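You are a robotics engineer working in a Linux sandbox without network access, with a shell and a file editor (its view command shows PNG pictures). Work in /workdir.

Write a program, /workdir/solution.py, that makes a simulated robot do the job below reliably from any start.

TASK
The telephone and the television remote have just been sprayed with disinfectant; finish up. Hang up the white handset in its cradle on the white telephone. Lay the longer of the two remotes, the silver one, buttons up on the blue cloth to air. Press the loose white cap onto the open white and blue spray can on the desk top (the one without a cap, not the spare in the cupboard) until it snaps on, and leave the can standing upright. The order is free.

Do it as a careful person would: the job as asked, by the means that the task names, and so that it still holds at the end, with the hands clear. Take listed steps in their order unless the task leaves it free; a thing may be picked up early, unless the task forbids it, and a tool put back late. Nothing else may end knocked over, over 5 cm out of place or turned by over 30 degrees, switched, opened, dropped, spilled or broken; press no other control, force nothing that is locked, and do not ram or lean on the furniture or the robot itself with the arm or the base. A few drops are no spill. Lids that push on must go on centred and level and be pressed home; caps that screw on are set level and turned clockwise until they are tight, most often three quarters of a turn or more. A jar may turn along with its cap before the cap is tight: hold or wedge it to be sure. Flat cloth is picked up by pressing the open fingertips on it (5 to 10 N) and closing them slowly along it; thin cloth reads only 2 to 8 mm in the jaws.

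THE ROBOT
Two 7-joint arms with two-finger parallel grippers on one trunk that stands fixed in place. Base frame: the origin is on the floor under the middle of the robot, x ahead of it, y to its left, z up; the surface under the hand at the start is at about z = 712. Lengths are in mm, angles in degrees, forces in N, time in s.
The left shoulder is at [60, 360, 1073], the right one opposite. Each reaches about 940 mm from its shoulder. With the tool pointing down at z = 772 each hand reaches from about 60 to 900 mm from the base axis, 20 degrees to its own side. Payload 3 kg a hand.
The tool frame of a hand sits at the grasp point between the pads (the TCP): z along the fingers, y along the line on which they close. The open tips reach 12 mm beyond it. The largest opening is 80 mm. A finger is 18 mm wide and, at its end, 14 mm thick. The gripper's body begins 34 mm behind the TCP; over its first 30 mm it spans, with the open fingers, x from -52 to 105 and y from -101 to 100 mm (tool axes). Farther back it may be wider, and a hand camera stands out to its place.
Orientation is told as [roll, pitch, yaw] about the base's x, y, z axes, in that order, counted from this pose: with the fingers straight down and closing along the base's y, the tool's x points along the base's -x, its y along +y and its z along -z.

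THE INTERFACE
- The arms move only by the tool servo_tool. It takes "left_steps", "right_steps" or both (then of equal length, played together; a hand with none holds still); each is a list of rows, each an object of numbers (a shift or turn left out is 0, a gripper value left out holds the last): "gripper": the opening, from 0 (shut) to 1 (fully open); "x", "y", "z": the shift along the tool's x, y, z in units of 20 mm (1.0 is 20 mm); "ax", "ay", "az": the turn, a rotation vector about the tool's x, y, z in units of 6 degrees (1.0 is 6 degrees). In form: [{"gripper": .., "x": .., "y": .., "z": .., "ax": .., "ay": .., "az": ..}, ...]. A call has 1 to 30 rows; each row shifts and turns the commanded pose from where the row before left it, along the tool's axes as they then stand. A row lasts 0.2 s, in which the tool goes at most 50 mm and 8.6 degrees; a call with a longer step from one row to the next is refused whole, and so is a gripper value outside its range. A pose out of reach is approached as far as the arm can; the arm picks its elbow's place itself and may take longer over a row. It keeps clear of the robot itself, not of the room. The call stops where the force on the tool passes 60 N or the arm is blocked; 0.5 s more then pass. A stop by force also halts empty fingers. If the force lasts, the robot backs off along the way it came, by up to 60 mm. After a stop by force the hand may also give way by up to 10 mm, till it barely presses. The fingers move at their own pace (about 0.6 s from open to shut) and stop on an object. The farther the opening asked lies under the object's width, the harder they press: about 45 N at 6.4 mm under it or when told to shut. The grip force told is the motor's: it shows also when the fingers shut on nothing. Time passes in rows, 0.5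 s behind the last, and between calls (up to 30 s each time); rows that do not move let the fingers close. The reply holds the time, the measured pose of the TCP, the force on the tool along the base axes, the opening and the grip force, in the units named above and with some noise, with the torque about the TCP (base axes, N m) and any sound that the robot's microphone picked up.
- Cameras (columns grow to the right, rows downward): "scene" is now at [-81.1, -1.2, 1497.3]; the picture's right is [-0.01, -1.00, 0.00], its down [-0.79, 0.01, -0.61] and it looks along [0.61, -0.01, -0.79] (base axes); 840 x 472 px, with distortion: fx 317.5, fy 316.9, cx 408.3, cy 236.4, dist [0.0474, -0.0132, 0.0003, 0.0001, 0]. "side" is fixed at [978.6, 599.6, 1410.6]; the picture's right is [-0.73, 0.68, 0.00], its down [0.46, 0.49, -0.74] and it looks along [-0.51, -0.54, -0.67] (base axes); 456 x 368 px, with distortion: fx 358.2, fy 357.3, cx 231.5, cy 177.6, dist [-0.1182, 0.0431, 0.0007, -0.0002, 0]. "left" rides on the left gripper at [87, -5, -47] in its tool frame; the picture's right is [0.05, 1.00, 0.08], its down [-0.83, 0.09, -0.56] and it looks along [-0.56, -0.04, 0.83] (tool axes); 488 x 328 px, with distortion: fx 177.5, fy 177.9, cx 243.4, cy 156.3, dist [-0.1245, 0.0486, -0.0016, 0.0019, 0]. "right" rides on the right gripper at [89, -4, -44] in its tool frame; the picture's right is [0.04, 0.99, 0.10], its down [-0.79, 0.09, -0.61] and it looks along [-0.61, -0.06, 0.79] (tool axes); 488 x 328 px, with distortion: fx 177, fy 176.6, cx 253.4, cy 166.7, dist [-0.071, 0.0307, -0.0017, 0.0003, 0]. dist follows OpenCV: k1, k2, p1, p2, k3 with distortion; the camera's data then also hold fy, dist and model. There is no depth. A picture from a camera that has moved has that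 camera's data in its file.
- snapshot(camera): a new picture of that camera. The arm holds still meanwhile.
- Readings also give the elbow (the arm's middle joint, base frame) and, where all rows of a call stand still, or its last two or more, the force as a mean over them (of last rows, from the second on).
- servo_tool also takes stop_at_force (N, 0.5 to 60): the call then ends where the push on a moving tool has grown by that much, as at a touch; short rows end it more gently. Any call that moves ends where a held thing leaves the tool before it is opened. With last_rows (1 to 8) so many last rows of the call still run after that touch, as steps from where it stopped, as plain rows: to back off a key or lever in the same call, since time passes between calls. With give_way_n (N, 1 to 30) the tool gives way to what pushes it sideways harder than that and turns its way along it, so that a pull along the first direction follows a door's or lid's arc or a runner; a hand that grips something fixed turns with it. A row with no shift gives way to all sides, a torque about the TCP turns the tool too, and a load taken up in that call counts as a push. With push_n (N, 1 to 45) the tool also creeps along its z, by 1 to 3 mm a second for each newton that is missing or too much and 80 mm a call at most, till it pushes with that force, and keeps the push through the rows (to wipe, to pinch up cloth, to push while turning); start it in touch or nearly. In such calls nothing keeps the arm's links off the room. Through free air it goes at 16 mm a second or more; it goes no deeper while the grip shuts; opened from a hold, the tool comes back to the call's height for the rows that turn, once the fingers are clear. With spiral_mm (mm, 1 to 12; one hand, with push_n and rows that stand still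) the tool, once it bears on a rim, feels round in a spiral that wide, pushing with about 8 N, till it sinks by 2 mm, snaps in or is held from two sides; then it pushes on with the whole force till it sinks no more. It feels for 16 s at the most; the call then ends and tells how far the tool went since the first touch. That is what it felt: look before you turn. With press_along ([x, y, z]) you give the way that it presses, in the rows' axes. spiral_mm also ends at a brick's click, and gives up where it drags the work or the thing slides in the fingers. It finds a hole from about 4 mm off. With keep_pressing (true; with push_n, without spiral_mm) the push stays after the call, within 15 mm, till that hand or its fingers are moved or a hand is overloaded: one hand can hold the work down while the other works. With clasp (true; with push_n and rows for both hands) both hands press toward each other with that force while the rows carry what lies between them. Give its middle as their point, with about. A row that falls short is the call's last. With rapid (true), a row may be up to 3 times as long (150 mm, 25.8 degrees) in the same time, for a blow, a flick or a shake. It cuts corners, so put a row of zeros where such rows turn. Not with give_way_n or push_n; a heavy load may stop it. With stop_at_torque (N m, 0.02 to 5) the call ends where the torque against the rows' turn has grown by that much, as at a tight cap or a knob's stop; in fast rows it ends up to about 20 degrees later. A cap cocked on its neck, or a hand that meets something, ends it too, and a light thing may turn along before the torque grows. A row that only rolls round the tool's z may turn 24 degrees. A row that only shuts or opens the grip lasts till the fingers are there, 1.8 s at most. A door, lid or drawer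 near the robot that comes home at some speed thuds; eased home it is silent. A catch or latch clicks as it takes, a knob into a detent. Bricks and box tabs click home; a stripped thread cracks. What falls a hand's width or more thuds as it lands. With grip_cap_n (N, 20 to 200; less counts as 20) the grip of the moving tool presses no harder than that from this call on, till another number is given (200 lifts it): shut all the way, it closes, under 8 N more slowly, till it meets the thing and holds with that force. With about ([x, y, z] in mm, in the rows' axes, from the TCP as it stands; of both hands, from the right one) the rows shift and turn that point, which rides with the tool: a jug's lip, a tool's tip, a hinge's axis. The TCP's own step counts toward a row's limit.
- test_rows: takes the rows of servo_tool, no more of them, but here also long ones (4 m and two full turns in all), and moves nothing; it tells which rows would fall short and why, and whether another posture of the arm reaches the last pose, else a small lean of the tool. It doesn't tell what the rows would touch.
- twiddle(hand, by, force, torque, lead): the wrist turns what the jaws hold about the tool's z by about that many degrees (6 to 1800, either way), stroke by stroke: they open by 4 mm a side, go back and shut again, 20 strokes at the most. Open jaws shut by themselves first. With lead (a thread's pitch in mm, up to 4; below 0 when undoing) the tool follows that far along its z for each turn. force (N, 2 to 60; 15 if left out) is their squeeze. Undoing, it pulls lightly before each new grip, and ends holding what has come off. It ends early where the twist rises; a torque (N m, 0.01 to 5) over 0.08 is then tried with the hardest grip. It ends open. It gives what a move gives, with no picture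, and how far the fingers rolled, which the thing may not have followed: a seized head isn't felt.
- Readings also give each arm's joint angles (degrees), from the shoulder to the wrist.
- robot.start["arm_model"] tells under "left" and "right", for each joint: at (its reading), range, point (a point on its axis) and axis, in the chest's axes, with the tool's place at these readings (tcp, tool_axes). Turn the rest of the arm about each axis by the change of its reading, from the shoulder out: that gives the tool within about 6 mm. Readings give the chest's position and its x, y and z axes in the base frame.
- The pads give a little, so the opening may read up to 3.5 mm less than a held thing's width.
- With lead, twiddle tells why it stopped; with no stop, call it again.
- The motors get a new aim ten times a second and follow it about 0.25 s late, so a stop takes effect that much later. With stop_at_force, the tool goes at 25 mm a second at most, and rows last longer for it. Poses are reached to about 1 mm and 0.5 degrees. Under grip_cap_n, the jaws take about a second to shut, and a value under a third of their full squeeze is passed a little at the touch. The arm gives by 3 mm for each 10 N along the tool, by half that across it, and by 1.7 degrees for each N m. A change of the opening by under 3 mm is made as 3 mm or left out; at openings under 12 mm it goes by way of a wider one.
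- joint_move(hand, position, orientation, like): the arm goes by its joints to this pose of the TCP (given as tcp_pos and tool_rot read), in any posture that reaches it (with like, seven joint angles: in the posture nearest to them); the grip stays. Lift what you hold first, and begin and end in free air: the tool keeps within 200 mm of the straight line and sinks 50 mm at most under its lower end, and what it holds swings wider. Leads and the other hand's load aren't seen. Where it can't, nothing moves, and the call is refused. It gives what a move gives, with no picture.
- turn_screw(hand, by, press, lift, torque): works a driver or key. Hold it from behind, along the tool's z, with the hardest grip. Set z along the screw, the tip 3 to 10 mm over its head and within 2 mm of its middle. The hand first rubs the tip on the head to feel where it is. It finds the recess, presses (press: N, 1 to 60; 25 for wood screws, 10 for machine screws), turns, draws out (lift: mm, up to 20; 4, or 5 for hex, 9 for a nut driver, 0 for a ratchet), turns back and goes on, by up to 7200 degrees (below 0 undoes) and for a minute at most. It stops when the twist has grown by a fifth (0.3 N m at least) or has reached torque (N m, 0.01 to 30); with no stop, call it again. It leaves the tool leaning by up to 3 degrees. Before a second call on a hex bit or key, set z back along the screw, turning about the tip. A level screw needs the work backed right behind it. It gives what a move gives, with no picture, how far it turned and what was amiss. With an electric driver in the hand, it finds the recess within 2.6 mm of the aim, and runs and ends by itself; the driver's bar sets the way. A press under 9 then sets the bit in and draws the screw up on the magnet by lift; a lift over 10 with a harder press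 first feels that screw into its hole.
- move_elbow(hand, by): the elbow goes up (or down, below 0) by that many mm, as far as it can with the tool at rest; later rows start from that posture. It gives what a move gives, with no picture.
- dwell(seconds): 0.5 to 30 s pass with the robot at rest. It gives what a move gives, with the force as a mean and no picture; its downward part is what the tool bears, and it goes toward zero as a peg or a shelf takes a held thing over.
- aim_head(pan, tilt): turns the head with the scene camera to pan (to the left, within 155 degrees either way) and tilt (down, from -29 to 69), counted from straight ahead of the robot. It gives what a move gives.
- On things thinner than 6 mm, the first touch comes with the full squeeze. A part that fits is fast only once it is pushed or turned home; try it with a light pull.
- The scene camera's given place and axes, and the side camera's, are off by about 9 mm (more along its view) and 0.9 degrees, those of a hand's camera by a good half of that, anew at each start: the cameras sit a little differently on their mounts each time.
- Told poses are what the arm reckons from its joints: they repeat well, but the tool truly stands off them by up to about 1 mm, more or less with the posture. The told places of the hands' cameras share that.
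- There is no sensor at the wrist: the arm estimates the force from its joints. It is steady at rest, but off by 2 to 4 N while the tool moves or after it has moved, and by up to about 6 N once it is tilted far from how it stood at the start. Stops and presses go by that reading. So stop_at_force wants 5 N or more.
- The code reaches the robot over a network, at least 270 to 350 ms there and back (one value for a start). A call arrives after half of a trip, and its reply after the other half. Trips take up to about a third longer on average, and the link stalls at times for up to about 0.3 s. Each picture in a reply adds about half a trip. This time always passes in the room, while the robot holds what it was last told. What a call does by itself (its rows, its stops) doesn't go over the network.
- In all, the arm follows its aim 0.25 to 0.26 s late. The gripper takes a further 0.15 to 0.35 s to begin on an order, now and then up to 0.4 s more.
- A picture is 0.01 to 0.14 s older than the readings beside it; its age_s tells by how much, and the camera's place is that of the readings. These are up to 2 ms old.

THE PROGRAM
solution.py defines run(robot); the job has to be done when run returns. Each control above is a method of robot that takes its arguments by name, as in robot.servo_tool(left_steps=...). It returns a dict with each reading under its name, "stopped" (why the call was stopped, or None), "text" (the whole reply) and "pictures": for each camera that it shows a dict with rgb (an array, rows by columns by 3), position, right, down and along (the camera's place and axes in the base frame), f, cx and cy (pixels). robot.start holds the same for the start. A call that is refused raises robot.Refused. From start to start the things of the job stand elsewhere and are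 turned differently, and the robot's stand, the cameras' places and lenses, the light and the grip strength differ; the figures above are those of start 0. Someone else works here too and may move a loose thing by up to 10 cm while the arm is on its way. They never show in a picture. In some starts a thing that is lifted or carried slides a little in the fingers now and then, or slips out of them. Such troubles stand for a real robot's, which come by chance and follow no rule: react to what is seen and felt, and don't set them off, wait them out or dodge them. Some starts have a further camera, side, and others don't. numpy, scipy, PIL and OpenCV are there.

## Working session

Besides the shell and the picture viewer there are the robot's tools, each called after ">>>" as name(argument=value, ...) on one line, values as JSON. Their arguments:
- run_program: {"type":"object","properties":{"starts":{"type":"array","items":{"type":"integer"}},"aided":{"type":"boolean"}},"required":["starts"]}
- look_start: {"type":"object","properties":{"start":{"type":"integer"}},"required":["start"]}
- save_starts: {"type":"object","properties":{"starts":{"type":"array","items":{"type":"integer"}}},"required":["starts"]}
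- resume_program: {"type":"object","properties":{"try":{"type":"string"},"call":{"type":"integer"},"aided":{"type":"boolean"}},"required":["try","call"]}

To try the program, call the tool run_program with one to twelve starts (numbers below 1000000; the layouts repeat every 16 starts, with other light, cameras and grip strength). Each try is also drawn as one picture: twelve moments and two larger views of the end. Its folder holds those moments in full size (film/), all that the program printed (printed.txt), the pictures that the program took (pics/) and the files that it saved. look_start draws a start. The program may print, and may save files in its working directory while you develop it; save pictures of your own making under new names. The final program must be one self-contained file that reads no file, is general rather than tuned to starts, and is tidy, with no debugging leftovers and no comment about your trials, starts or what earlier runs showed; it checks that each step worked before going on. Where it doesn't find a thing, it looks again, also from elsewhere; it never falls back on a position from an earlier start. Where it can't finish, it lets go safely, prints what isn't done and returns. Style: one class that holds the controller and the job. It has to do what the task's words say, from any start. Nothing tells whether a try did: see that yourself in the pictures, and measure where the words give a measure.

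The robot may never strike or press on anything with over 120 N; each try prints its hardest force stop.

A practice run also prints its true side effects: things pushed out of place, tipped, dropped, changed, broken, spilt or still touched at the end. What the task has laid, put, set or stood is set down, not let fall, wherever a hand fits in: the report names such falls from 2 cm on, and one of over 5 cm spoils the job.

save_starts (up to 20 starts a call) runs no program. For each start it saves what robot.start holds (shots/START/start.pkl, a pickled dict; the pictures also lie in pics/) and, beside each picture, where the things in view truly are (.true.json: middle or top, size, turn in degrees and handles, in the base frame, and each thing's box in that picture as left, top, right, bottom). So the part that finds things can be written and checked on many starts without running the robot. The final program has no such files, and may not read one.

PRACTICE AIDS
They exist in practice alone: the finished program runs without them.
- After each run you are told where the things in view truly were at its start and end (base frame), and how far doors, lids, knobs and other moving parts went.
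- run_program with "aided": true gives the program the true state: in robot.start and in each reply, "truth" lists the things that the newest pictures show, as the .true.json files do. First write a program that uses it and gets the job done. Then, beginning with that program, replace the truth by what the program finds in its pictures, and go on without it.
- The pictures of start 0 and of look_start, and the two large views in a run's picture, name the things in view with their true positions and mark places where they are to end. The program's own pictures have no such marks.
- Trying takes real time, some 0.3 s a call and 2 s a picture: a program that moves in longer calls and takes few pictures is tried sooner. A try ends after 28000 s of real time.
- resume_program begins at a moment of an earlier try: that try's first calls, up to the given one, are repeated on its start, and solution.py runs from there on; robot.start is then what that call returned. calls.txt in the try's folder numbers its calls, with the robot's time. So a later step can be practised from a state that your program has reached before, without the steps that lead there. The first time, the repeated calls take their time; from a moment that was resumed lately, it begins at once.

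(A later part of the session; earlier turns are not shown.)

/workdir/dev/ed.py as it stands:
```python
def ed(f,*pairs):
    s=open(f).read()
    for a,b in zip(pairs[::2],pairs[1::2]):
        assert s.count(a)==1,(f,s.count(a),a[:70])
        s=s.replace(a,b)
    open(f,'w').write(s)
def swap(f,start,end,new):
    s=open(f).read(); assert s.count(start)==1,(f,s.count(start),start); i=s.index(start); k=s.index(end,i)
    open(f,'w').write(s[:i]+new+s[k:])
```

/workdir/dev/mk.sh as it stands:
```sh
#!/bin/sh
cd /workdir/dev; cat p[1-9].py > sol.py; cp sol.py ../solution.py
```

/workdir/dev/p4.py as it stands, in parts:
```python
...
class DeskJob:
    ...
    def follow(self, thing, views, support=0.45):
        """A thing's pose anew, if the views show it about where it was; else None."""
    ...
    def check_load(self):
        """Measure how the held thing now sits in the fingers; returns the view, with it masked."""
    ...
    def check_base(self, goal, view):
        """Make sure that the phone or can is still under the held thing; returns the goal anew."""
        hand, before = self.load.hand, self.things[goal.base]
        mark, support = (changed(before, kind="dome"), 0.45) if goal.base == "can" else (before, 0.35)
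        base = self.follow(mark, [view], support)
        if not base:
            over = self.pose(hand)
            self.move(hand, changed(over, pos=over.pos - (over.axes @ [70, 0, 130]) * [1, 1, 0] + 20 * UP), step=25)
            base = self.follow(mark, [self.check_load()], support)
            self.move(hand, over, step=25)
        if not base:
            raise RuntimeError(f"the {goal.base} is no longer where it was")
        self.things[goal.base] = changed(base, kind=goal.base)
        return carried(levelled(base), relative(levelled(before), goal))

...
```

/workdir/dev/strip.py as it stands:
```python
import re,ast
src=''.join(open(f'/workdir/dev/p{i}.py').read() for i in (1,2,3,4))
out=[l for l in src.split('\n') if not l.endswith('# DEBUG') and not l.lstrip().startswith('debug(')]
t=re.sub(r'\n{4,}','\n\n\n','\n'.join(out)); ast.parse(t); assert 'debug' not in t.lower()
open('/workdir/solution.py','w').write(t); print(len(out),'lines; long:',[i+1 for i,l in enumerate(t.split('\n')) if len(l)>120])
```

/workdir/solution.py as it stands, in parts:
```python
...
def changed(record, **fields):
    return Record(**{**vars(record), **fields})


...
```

View /workdir/runs/046_start247/film.png

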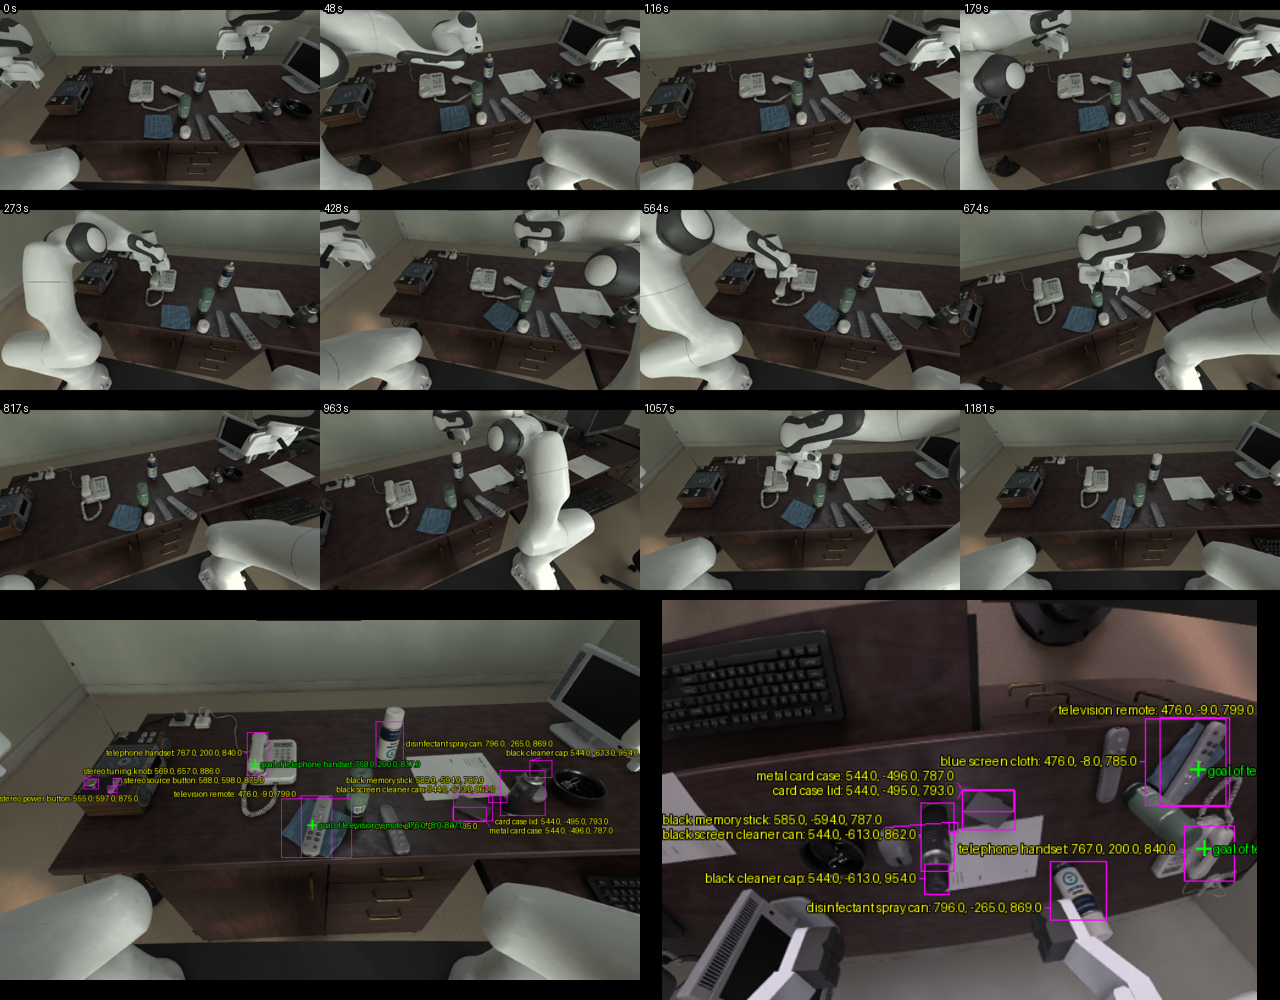

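```bash
cd /workdir/dev; python - <<'E'
from ed import ed
ed('p4.py','''        mark, support = (changed(before, kind="dome"), 0.45) if goal.base == "can" else (before, 0.35)
        base = self.follow(mark, [view], support)
''','''        mark = changed(before, kind="dome") if goal.base == "can" else before
        base = self.follow(mark, [view])
''')
ed('p4.py','base = self.follow(mark, [self.check_load()], support)','base = self.follow(mark, [self.check_load()])')
E
cd ..; sh dev/mk.sh; python dev/strip.py; cp solution.py dev/final_c.py; sed -n 1,330p solution.py
```

```text
1646 lines; long: []
"""Hang up the handset, lay the long remote on the cloth and snap the cap onto the spray can.

The robot surveys the desk with its head and both hand cameras, works out from these pictures how
the cameras truly sit, and finds each thing by fitting its outline. Lengths are in mm, angles in
degrees, forces in N; places are in the base frame unless said otherwise.
"""
from functools import partial
from itertools import product
from types import SimpleNamespace as Record

import cv2
import numpy as np
from scipy.ndimage import binary_opening, gaussian_filter1d, label, maximum_filter
from scipy.optimize import least_squares
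from scipy.spatial.distance import cdist
from scipy.spatial.transform import Rotation

UP = np.array([0.0, 0.0, 1.0])
TOOL_DOWN = np.diag([-1.0, 1.0, -1.0])
SIDE = {"left": 1, "right": -1}
OTHER = {"left": "right", "right": "left"}
FULL_OPENING = 80.0
OFF_PICTURE = -99.0


# ---------------------------------------------------------------- geometry

def unit(vectors):
    return vectors / np.maximum(np.linalg.norm(vectors, axis=-1, keepdims=True), 1e-9)


def wrap(angle, period=360.0):
    return (angle + period / 2) % period - period / 2


def turn(vector):
    """The rotation matrix of a rotation vector."""
    return cv2.Rodrigues(np.radians(np.asarray(vector, float)))[0]


def turn_of(matrix):
    return Rotation.from_matrix(matrix).as_rotvec(degrees=True)


def heading(vector):
    return float(np.degrees(np.arctan2(vector[1], vector[0])))


def changed(record, **fields):
    return Record(**{**vars(record), **fields})


def placed(thing, points):
    """Points of a thing's model, in the base frame."""
    return thing.pos + thing.scale * np.asarray(points, float) @ thing.axes.T


def raised(pose, height):
    return changed(pose, pos=pose.pos + UP * height)


def at_height(pose, z):
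    return raised(pose, z - pose.pos[2])


def relative(frame, pose):
    """A pose as seen from another."""
    return changed(pose, pos=(pose.pos - frame.pos) @ frame.axes, axes=frame.axes.T @ pose.axes)


def carried(frame, pose):
    """A pose given relative to another, in the base frame."""
    return changed(pose, pos=frame.pos + frame.axes @ pose.pos, axes=frame.axes @ pose.axes)


def level_distance(a, b):
    return float(np.linalg.norm(a[:2] - b[:2]))


def lean_of(thing):
    return float(np.degrees(np.arccos(np.clip(thing.axes[2, 2], -1, 1))))


def levelled(thing):
    """A thing set quite upright, if it is nearly so. The narrow remote's outline tells little about its roll."""
    limit = 10 if thing.kind == "remote" and abs(thing.axes[2, 0]) < 0.06 else 4
    return changed(thing, axes=turn(UP * heading(thing.axes[:, 0]))) if lean_of(thing) < limit else thing


def grid(middle, half, step, z):
    """A level grid of points, with x along its rows and y along its columns."""
    xs, ys = (np.arange(middle[i] - half[i], middle[i] + half[i] + 1e-6, step) for i in (0, 1))
    x, y = np.meshgrid(xs, ys, indexing="ij")
    return np.stack([x, y, np.full(x.shape, float(z))], -1)


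def spacing_of(plane):
    return plane[1, 0, 0] - plane[0, 0, 0]


# ---------------------------------------------------------------- shapes
# A shape is a list of convex parts. Its origin is under its middle, its x along its length.
# The sizes are nominal: the scale of the workplace is measured.

def slab(half_x, half_y, corner, levels, at=(0, 0)):
    """A block with round corners; levels are (z, inset)."""
    angles = np.radians(np.add.outer(np.arange(4) * 90, np.linspace(0, 90, 9)).ravel())
    rim = np.c_[np.cos(angles), np.sin(angles)]
    centres = np.repeat([[1, 1], [-1, 1], [-1, -1], [1, -1]], 9, 0) * [half_x - corner, half_y - corner]
    return np.vstack([np.c_[centres + rim * (corner - inset) + at, np.full(36, z)] for z, inset in levels])


def lathe(levels, at=(0, 0)):
    """A round body; levels are (z, radius)."""
    return slab(0, 0, 0, [(z, -radius) for z, radius in levels], at)


def bar(sections):
    """The pieces of a rounded bar; sections are (x, half width, lowest z, highest z)."""
    angles = np.radians(np.arange(0, 360, 15))
    y, z = (np.sign(c) * abs(c) ** 0.7 for c in (np.cos(angles), np.sin(angles)))
    rings = [np.c_[np.full(24, x), y * half, (low + high) / 2 + z * (high - low) / 2]
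             for x, half, low, high in sections]
    return [np.vstack(pair) for pair in zip(rings, rings[1:])]


HALF_HANDSET = [(0, 19.6, 21.6, 43), (30, 19.5, 21, 43), (45, 21.7, 20.7, 43), (60, 24.6, 18, 43),
                (75, 25.9, 14, 42), (86, 23.4, 14.4, 39.5), (92, 19, 17.7, 35.5), (95.3, 11, 22, 27.6)]
CLOTH_SIDE, CLOTH_TOP = 145.0, np.array([0.0, 0.0, 4.5])
CRADLE = np.array([0.6, 44.0, 32.0])
CAP_SEAT = np.array([0.0, 0.0, 139.0])
CORD_SOCKET, CORD_PLUG = np.array([-105.0, -12.0, 0.0]), np.array([-105.0, 0.0, 0.0])
DOME = [lathe([(143, 23.5), (146, 23), (153, 15), (159, 16)]), lathe([(159, 8.5), (176, 7.6)])]
SHAPES = {
    "handset": bar([(-x, *rest) for x, *rest in HALF_HANDSET[:0:-1]] + HALF_HANDSET)
    + [lathe([(0, 21.5), (5, 24), (22, 25.8)], (x, 0)) for x in (-66.6, 66.6)],
    "phone": [slab(102.2, 79, 26, [(5.4, 1), (27.5, 0), (32, 2.3)])]
    + [lathe([(32, 30), (40, 30)], CRADLE[:2] + (x, 0)) for x in (-68, 68)],
    "remote": [slab(101.2, 23, 18, [(2, 3), (8, 0), (18, 0), (22, 1.3)])],
    "cap": [lathe([(0, 27.8), (40, 27.1), (43, 26.4)])],
    "can": [lathe([(0, 31), (93, 31)]), lathe([(134, 30.5), (139, 29)]), *DOME],
    "dome": DOME,
    "green can": [lathe([(0, 31), (147, 31)])],
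    "black can": [lathe([(0, 30), (168, 30)])],
    "cloth": [slab(CLOTH_SIDE / 2, CLOTH_SIDE / 2, 2, [(0, 0), (3, 0)])],
}
BOUNDS = {kind: np.array([np.vstack(parts).min(0), np.vstack(parts).max(0)]) for kind, parts in SHAPES.items()}
ROUND = ("cap", "can", "dome", "green can", "black can")
DARK_BANDS = {"can": [(-1, 14), (92, 125)]}
CAN_FRONT = {"can": [(25, 30), (50, 30), (80, 30), (103, 30), (122, 30), (146, 22), (167, 8)],
             "green can": [(z, 28) for z in (15, 50, 90, 120, 140)] + [(147, -22)],
             "black can": [(z, 8) for z in (12, 40, 70, 100, 130, 160)]}
ATTITUDES = {"cap": [np.eye(3)] + [turn(UP * yaw) @ turn([0, 90, 0]) for yaw in range(0, 180, 20)],
             "handset": [turn([roll, 0, 0]) for roll in (0, 90, -90, 180)],
             "remote": [turn([0, pitch, 0]) for pitch in (0, 8, -8)]}


def centre_of(thing):
    return placed(thing, BOUNDS[thing.kind].mean(0))


def resting(thing, axes, point):
    """A thing turned to these axes, resting on a level top with its centre over this point of it."""
    thing = changed(thing, pos=np.zeros(3), axes=axes)
    lowest = placed(thing, np.vstack(SHAPES[thing.kind]))[:, 2].min()
    return changed(thing, pos=point - [*centre_of(thing)[:2], lowest])


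# ---------------------------------------------------------------- pictures

def make_view(camera, picture):
    axes = Rotation.from_matrix(np.column_stack([picture[k] for k in ("right", "down", "along")])).as_matrix()
    pos = np.array(picture["position"], float)
    rgb = cv2.GaussianBlur(np.asarray(picture["rgb"], np.float32), (0, 0), 0.6)
    return Record(camera=camera, rgb=rgb, grey=rgb.mean(2), told_pos=pos, told_axes=axes, pos=pos, axes=axes,
                  focal=np.array([picture["f"], picture.get("fy", picture["f"])], float),
                  centre=np.array([picture["cx"], picture["cy"]], float),
                  dist=np.array(picture.get("dist", np.zeros(5)), float),
                  clear=np.ones(rgb.shape[:2], np.float32))


def remount(view, offset):
    """Correct a view's pose by a shift and a turn in the camera's own axes."""
    view.pos = view.told_pos + view.told_axes @ offset[:3]
    view.axes = view.told_axes @ turn(offset[3:])


def project(view, points):
    local = (points - view.pos) @ view.axes
    depth = np.maximum(local[..., 2], 1e-3)
    x, y = np.clip(local[..., 0] / depth, -3, 3), np.clip(local[..., 1] / depth, -3, 3)
    k1, k2, p1, p2, k3 = view.dist
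    r = x * x + y * y
    gain = 1 + r * (k1 + r * (k2 + r * k3))
    pixels = np.stack([x * gain + 2 * p1 * x * y + p2 * (r + 2 * x * x),
                       y * gain + p1 * (r + 2 * y * y) + 2 * p2 * x * y], -1) * view.focal + view.centre
    pixels[(depth < 4) | (r > 5) | (1 + 3 * k1 * r + 5 * k2 * r * r < 0.1)] = OFF_PICTURE
    return pixels


def read(image, pixels):
    """An image's values at pixel positions; 0 outside it."""
    where = np.asarray(pixels, np.float32)
    flat = where.ndim == 2
    values = cv2.remap(image, where[None] if flat else where, None, cv2.INTER_LINEAR,
                       borderMode=cv2.BORDER_CONSTANT, borderValue=0)
    return values[0] if flat else values


def blank(view, points):
    """Mark the picture as blocked where the hull of these points lies."""
    pixels = project(view, points)
    pixels = pixels[pixels[:, 0] != OFF_PICTURE]
    if len(pixels) > 2:
        cv2.fillConvexPoly(view.clear, cv2.convexHull(pixels.astype(np.int32)), 0.0)


def match_patches(views, plane, half=9, reach=30):
    """Pairs of sights of one spot: the two views' numbers and the spot in each camera's axes."""
    step = spacing_of(plane)
    maps = []
    for view in views:
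        pixels = project(view, plane)
        usable = (read(view.clear, pixels) > 0.99) & (unit(view.pos - plane)[..., 2] > 0.45)
        usable = cv2.erode(usable.astype(np.uint8), np.ones((2 * half + 3,) * 2, np.uint8), borderValue=0)
        maps.append((read(np.log(view.grey + 20), pixels), usable))
    pairs = []
    for i, (image, usable) in enumerate(maps):
        corners = cv2.goodFeaturesToTrack(image, 150, 0.02, 10, mask=usable, blockSize=9)
        corners = [] if corners is None else corners.reshape(-1, 2).astype(int)
        for (col, row), j in product(corners, range(len(maps))):
            if j == i or not maps[j][1][row, col]:
                continue
            top, left = max(row - half - reach, 0), max(col - half - reach, 0)
            fit = cv2.matchTemplate(maps[j][0][top:row + half + reach + 1, left:col + half + reach + 1],
                                    image[row - half:row + half + 1, col - half:col + half + 1],
                                    cv2.TM_CCOEFF_NORMED)
            _, best, _, (c, r) = cv2.minMaxLoc(fit)
            near = fit[max(r - 1, 0):r + 2, max(c - 1, 0):c + 2].astype(float)
            fit[max(r - 3, 0):r + 4, max(c - 3, 0):c + 4] = 0
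            r, c = top + r + half, left + c + half
            if best < 0.85 or near.size < 9 or 1 - fit.max() < 1.8 * (1 - best) or not maps[j][1][r, c]:
                continue
            cross = (near[2, 2] + near[0, 0] - near[0, 2] - near[2, 0]) / 4
            bend = np.array([[near[:, 1] @ [1, -2, 1], cross], [cross, near[1] @ [1, -2, 1]]])
            if np.linalg.det(bend) > 1e-6:
                shift = np.linalg.solve(bend, [near[0, 1] - near[2, 1], near[1, 0] - near[1, 2]]) * step / 2
                pairs.append([i, j, *((plane[row, col] - views[i].pos) @ views[i].axes),
                              *((plane[r, c] + [*shift, 0] - views[j].pos) @ views[j].axes)])
    return np.array(pairs).reshape(-1, 8)


def solve_mounts(views, pairs):
    """The correction of each camera's mount that makes the paired sight lines meet."""
    first, second = pairs[:, :2].astype(int).T
    focal = np.array([view.focal[0] for view in views])
    noise = 0.25 * np.hypot(pairs[:, 4] / focal[first], pairs[:, 7] / focal[second])
    cameras = sorted({view.camera for view in views})
    likely = np.concatenate([np.array([4, 4, 8, 0.35, 0.35, 0.35]) * (1 if c in SIDE else 1.8) for c in cameras])

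    def misses(offsets):
        for view in views:
            remount(view, offsets.reshape(-1, 6)[cameras.index(view.camera)])
        pos, axes = np.array([view.pos for view in views]), np.array([view.axes for view in views])
        a = np.einsum("nij,nj->ni", axes[first], pairs[:, 2:5])
        b = np.einsum("nij,nj->ni", axes[second], pairs[:, 5:])
        across = unit(np.cross(pos[second] - pos[first], a + b))
        return np.r_[((a - b) * across).sum(1) / noise, offsets / likely]

    offsets = np.zeros(len(likely))
    for tolerance in (8, 3, 1):
        offsets = least_squares(misses, offsets, loss="cauchy", f_scale=tolerance, x_scale=likely).x
    return dict(zip(cameras, offsets.reshape(-1, 6)))


def lowest_level(views, pairs, guess):
    """The lowest height, near the guess, at which many paired sight lines meet."""
    feet, slopes = [], []
    for numbers, sights in ((pairs[:, 0], pairs[:, 2:5]), (pairs[:, 1], pairs[:, 5:])):
        eyes = np.array([views[int(n)].pos for n in numbers])
        rays = np.array([views[int(n)].axes @ sight for n, sight in zip(numbers, sights)])
        slopes.append(rays / rays[:, 2:])
        feet.append(eyes - slopes[-1] * eyes[:, 2:])
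    spread = slopes[0] - slopes[1]
    heights = ((feet[1] - feet[0]) * spread).sum(1) / (spread * spread).sum(1)
    level = np.percentile([guess, *heights[abs(heights - guess) < 60]], 8)
    for width in (3, 2, 2, 1.5, 1.5):
        level = np.average(heights, weights=np.exp(-((heights - level) / width) ** 2) + 1e-30)
    return float(level)


# ---------------------------------------------------------------- outlines

def outline(view, thing, spacing=3.0):
    """Model points on a thing's outline in a view, with their pixels and outward normals."""
    hulls, points, tangents, beyond = [], [], [], []
    for part in SHAPES[thing.kind]:
        local = (placed(thing, part) - view.pos) @ view.axes
        ahead = local[:, 2] > 4
        if ahead.sum() < 3:
            continue
        flat = local[ahead, :2] / local[ahead, 2:] * view.focal[0]
        order = cv2.convexHull(flat.astype(np.float32), returnPoints=False).ravel()
        corners, solid = flat[order], part[ahead][order]
        sides, solid_sides = np.roll(corners, -1, 0) - corners, np.roll(solid, -1, 0) - solid
        normals = unit(sides[:, ::-1] * [1, -1])
        lengths = np.linalg.norm(sides, axis=1)
        run = np.r_[0, np.cumsum(np.minimum(lengths, 300))]
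        along = np.interp(np.arange(spacing / 2, run[-1], spacing), run, np.arange(len(run)))
        side, share = along.astype(int), (along % 1)[:, None]
        hulls.append((normals[lengths > 0.01], (normals * corners).sum(1)[lengths > 0.01]))
        points.append(solid[side] + share * solid_sides[side])
        tangents.append(unit(solid_sides[side]))
        beyond.append(corners[side] + share * sides[side] + 0.3 * normals[side])
    if not hulls:
        return np.zeros((0, 3)), np.zeros((0, 2)), np.zeros((0, 2))
    points, tangents, beyond = np.vstack(points), np.vstack(tangents), np.vstack(beyond)
    keep = ~np.any([(beyond @ normals.T < limits).all(1) for normals, limits in hulls], 0)
    for low, high in DARK_BANDS.get(thing.kind, ()):
        keep &= (points[:, 2] < low) | (points[:, 2] > high)
    pixels = project(view, placed(thing, points[keep]))
    sides = project(view, placed(thing, points[keep] + 0.1 * tangents[keep])) - pixels
    return points[keep], pixels, unit(sides[:, ::-1] * [1, -1])


def find_edges(view, thing, search):
    """Where light turns to dark across the visible outline, within search mm of it."""
    points, pixels, normals = outline(view, thing)
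    if not len(points):
        return None
```

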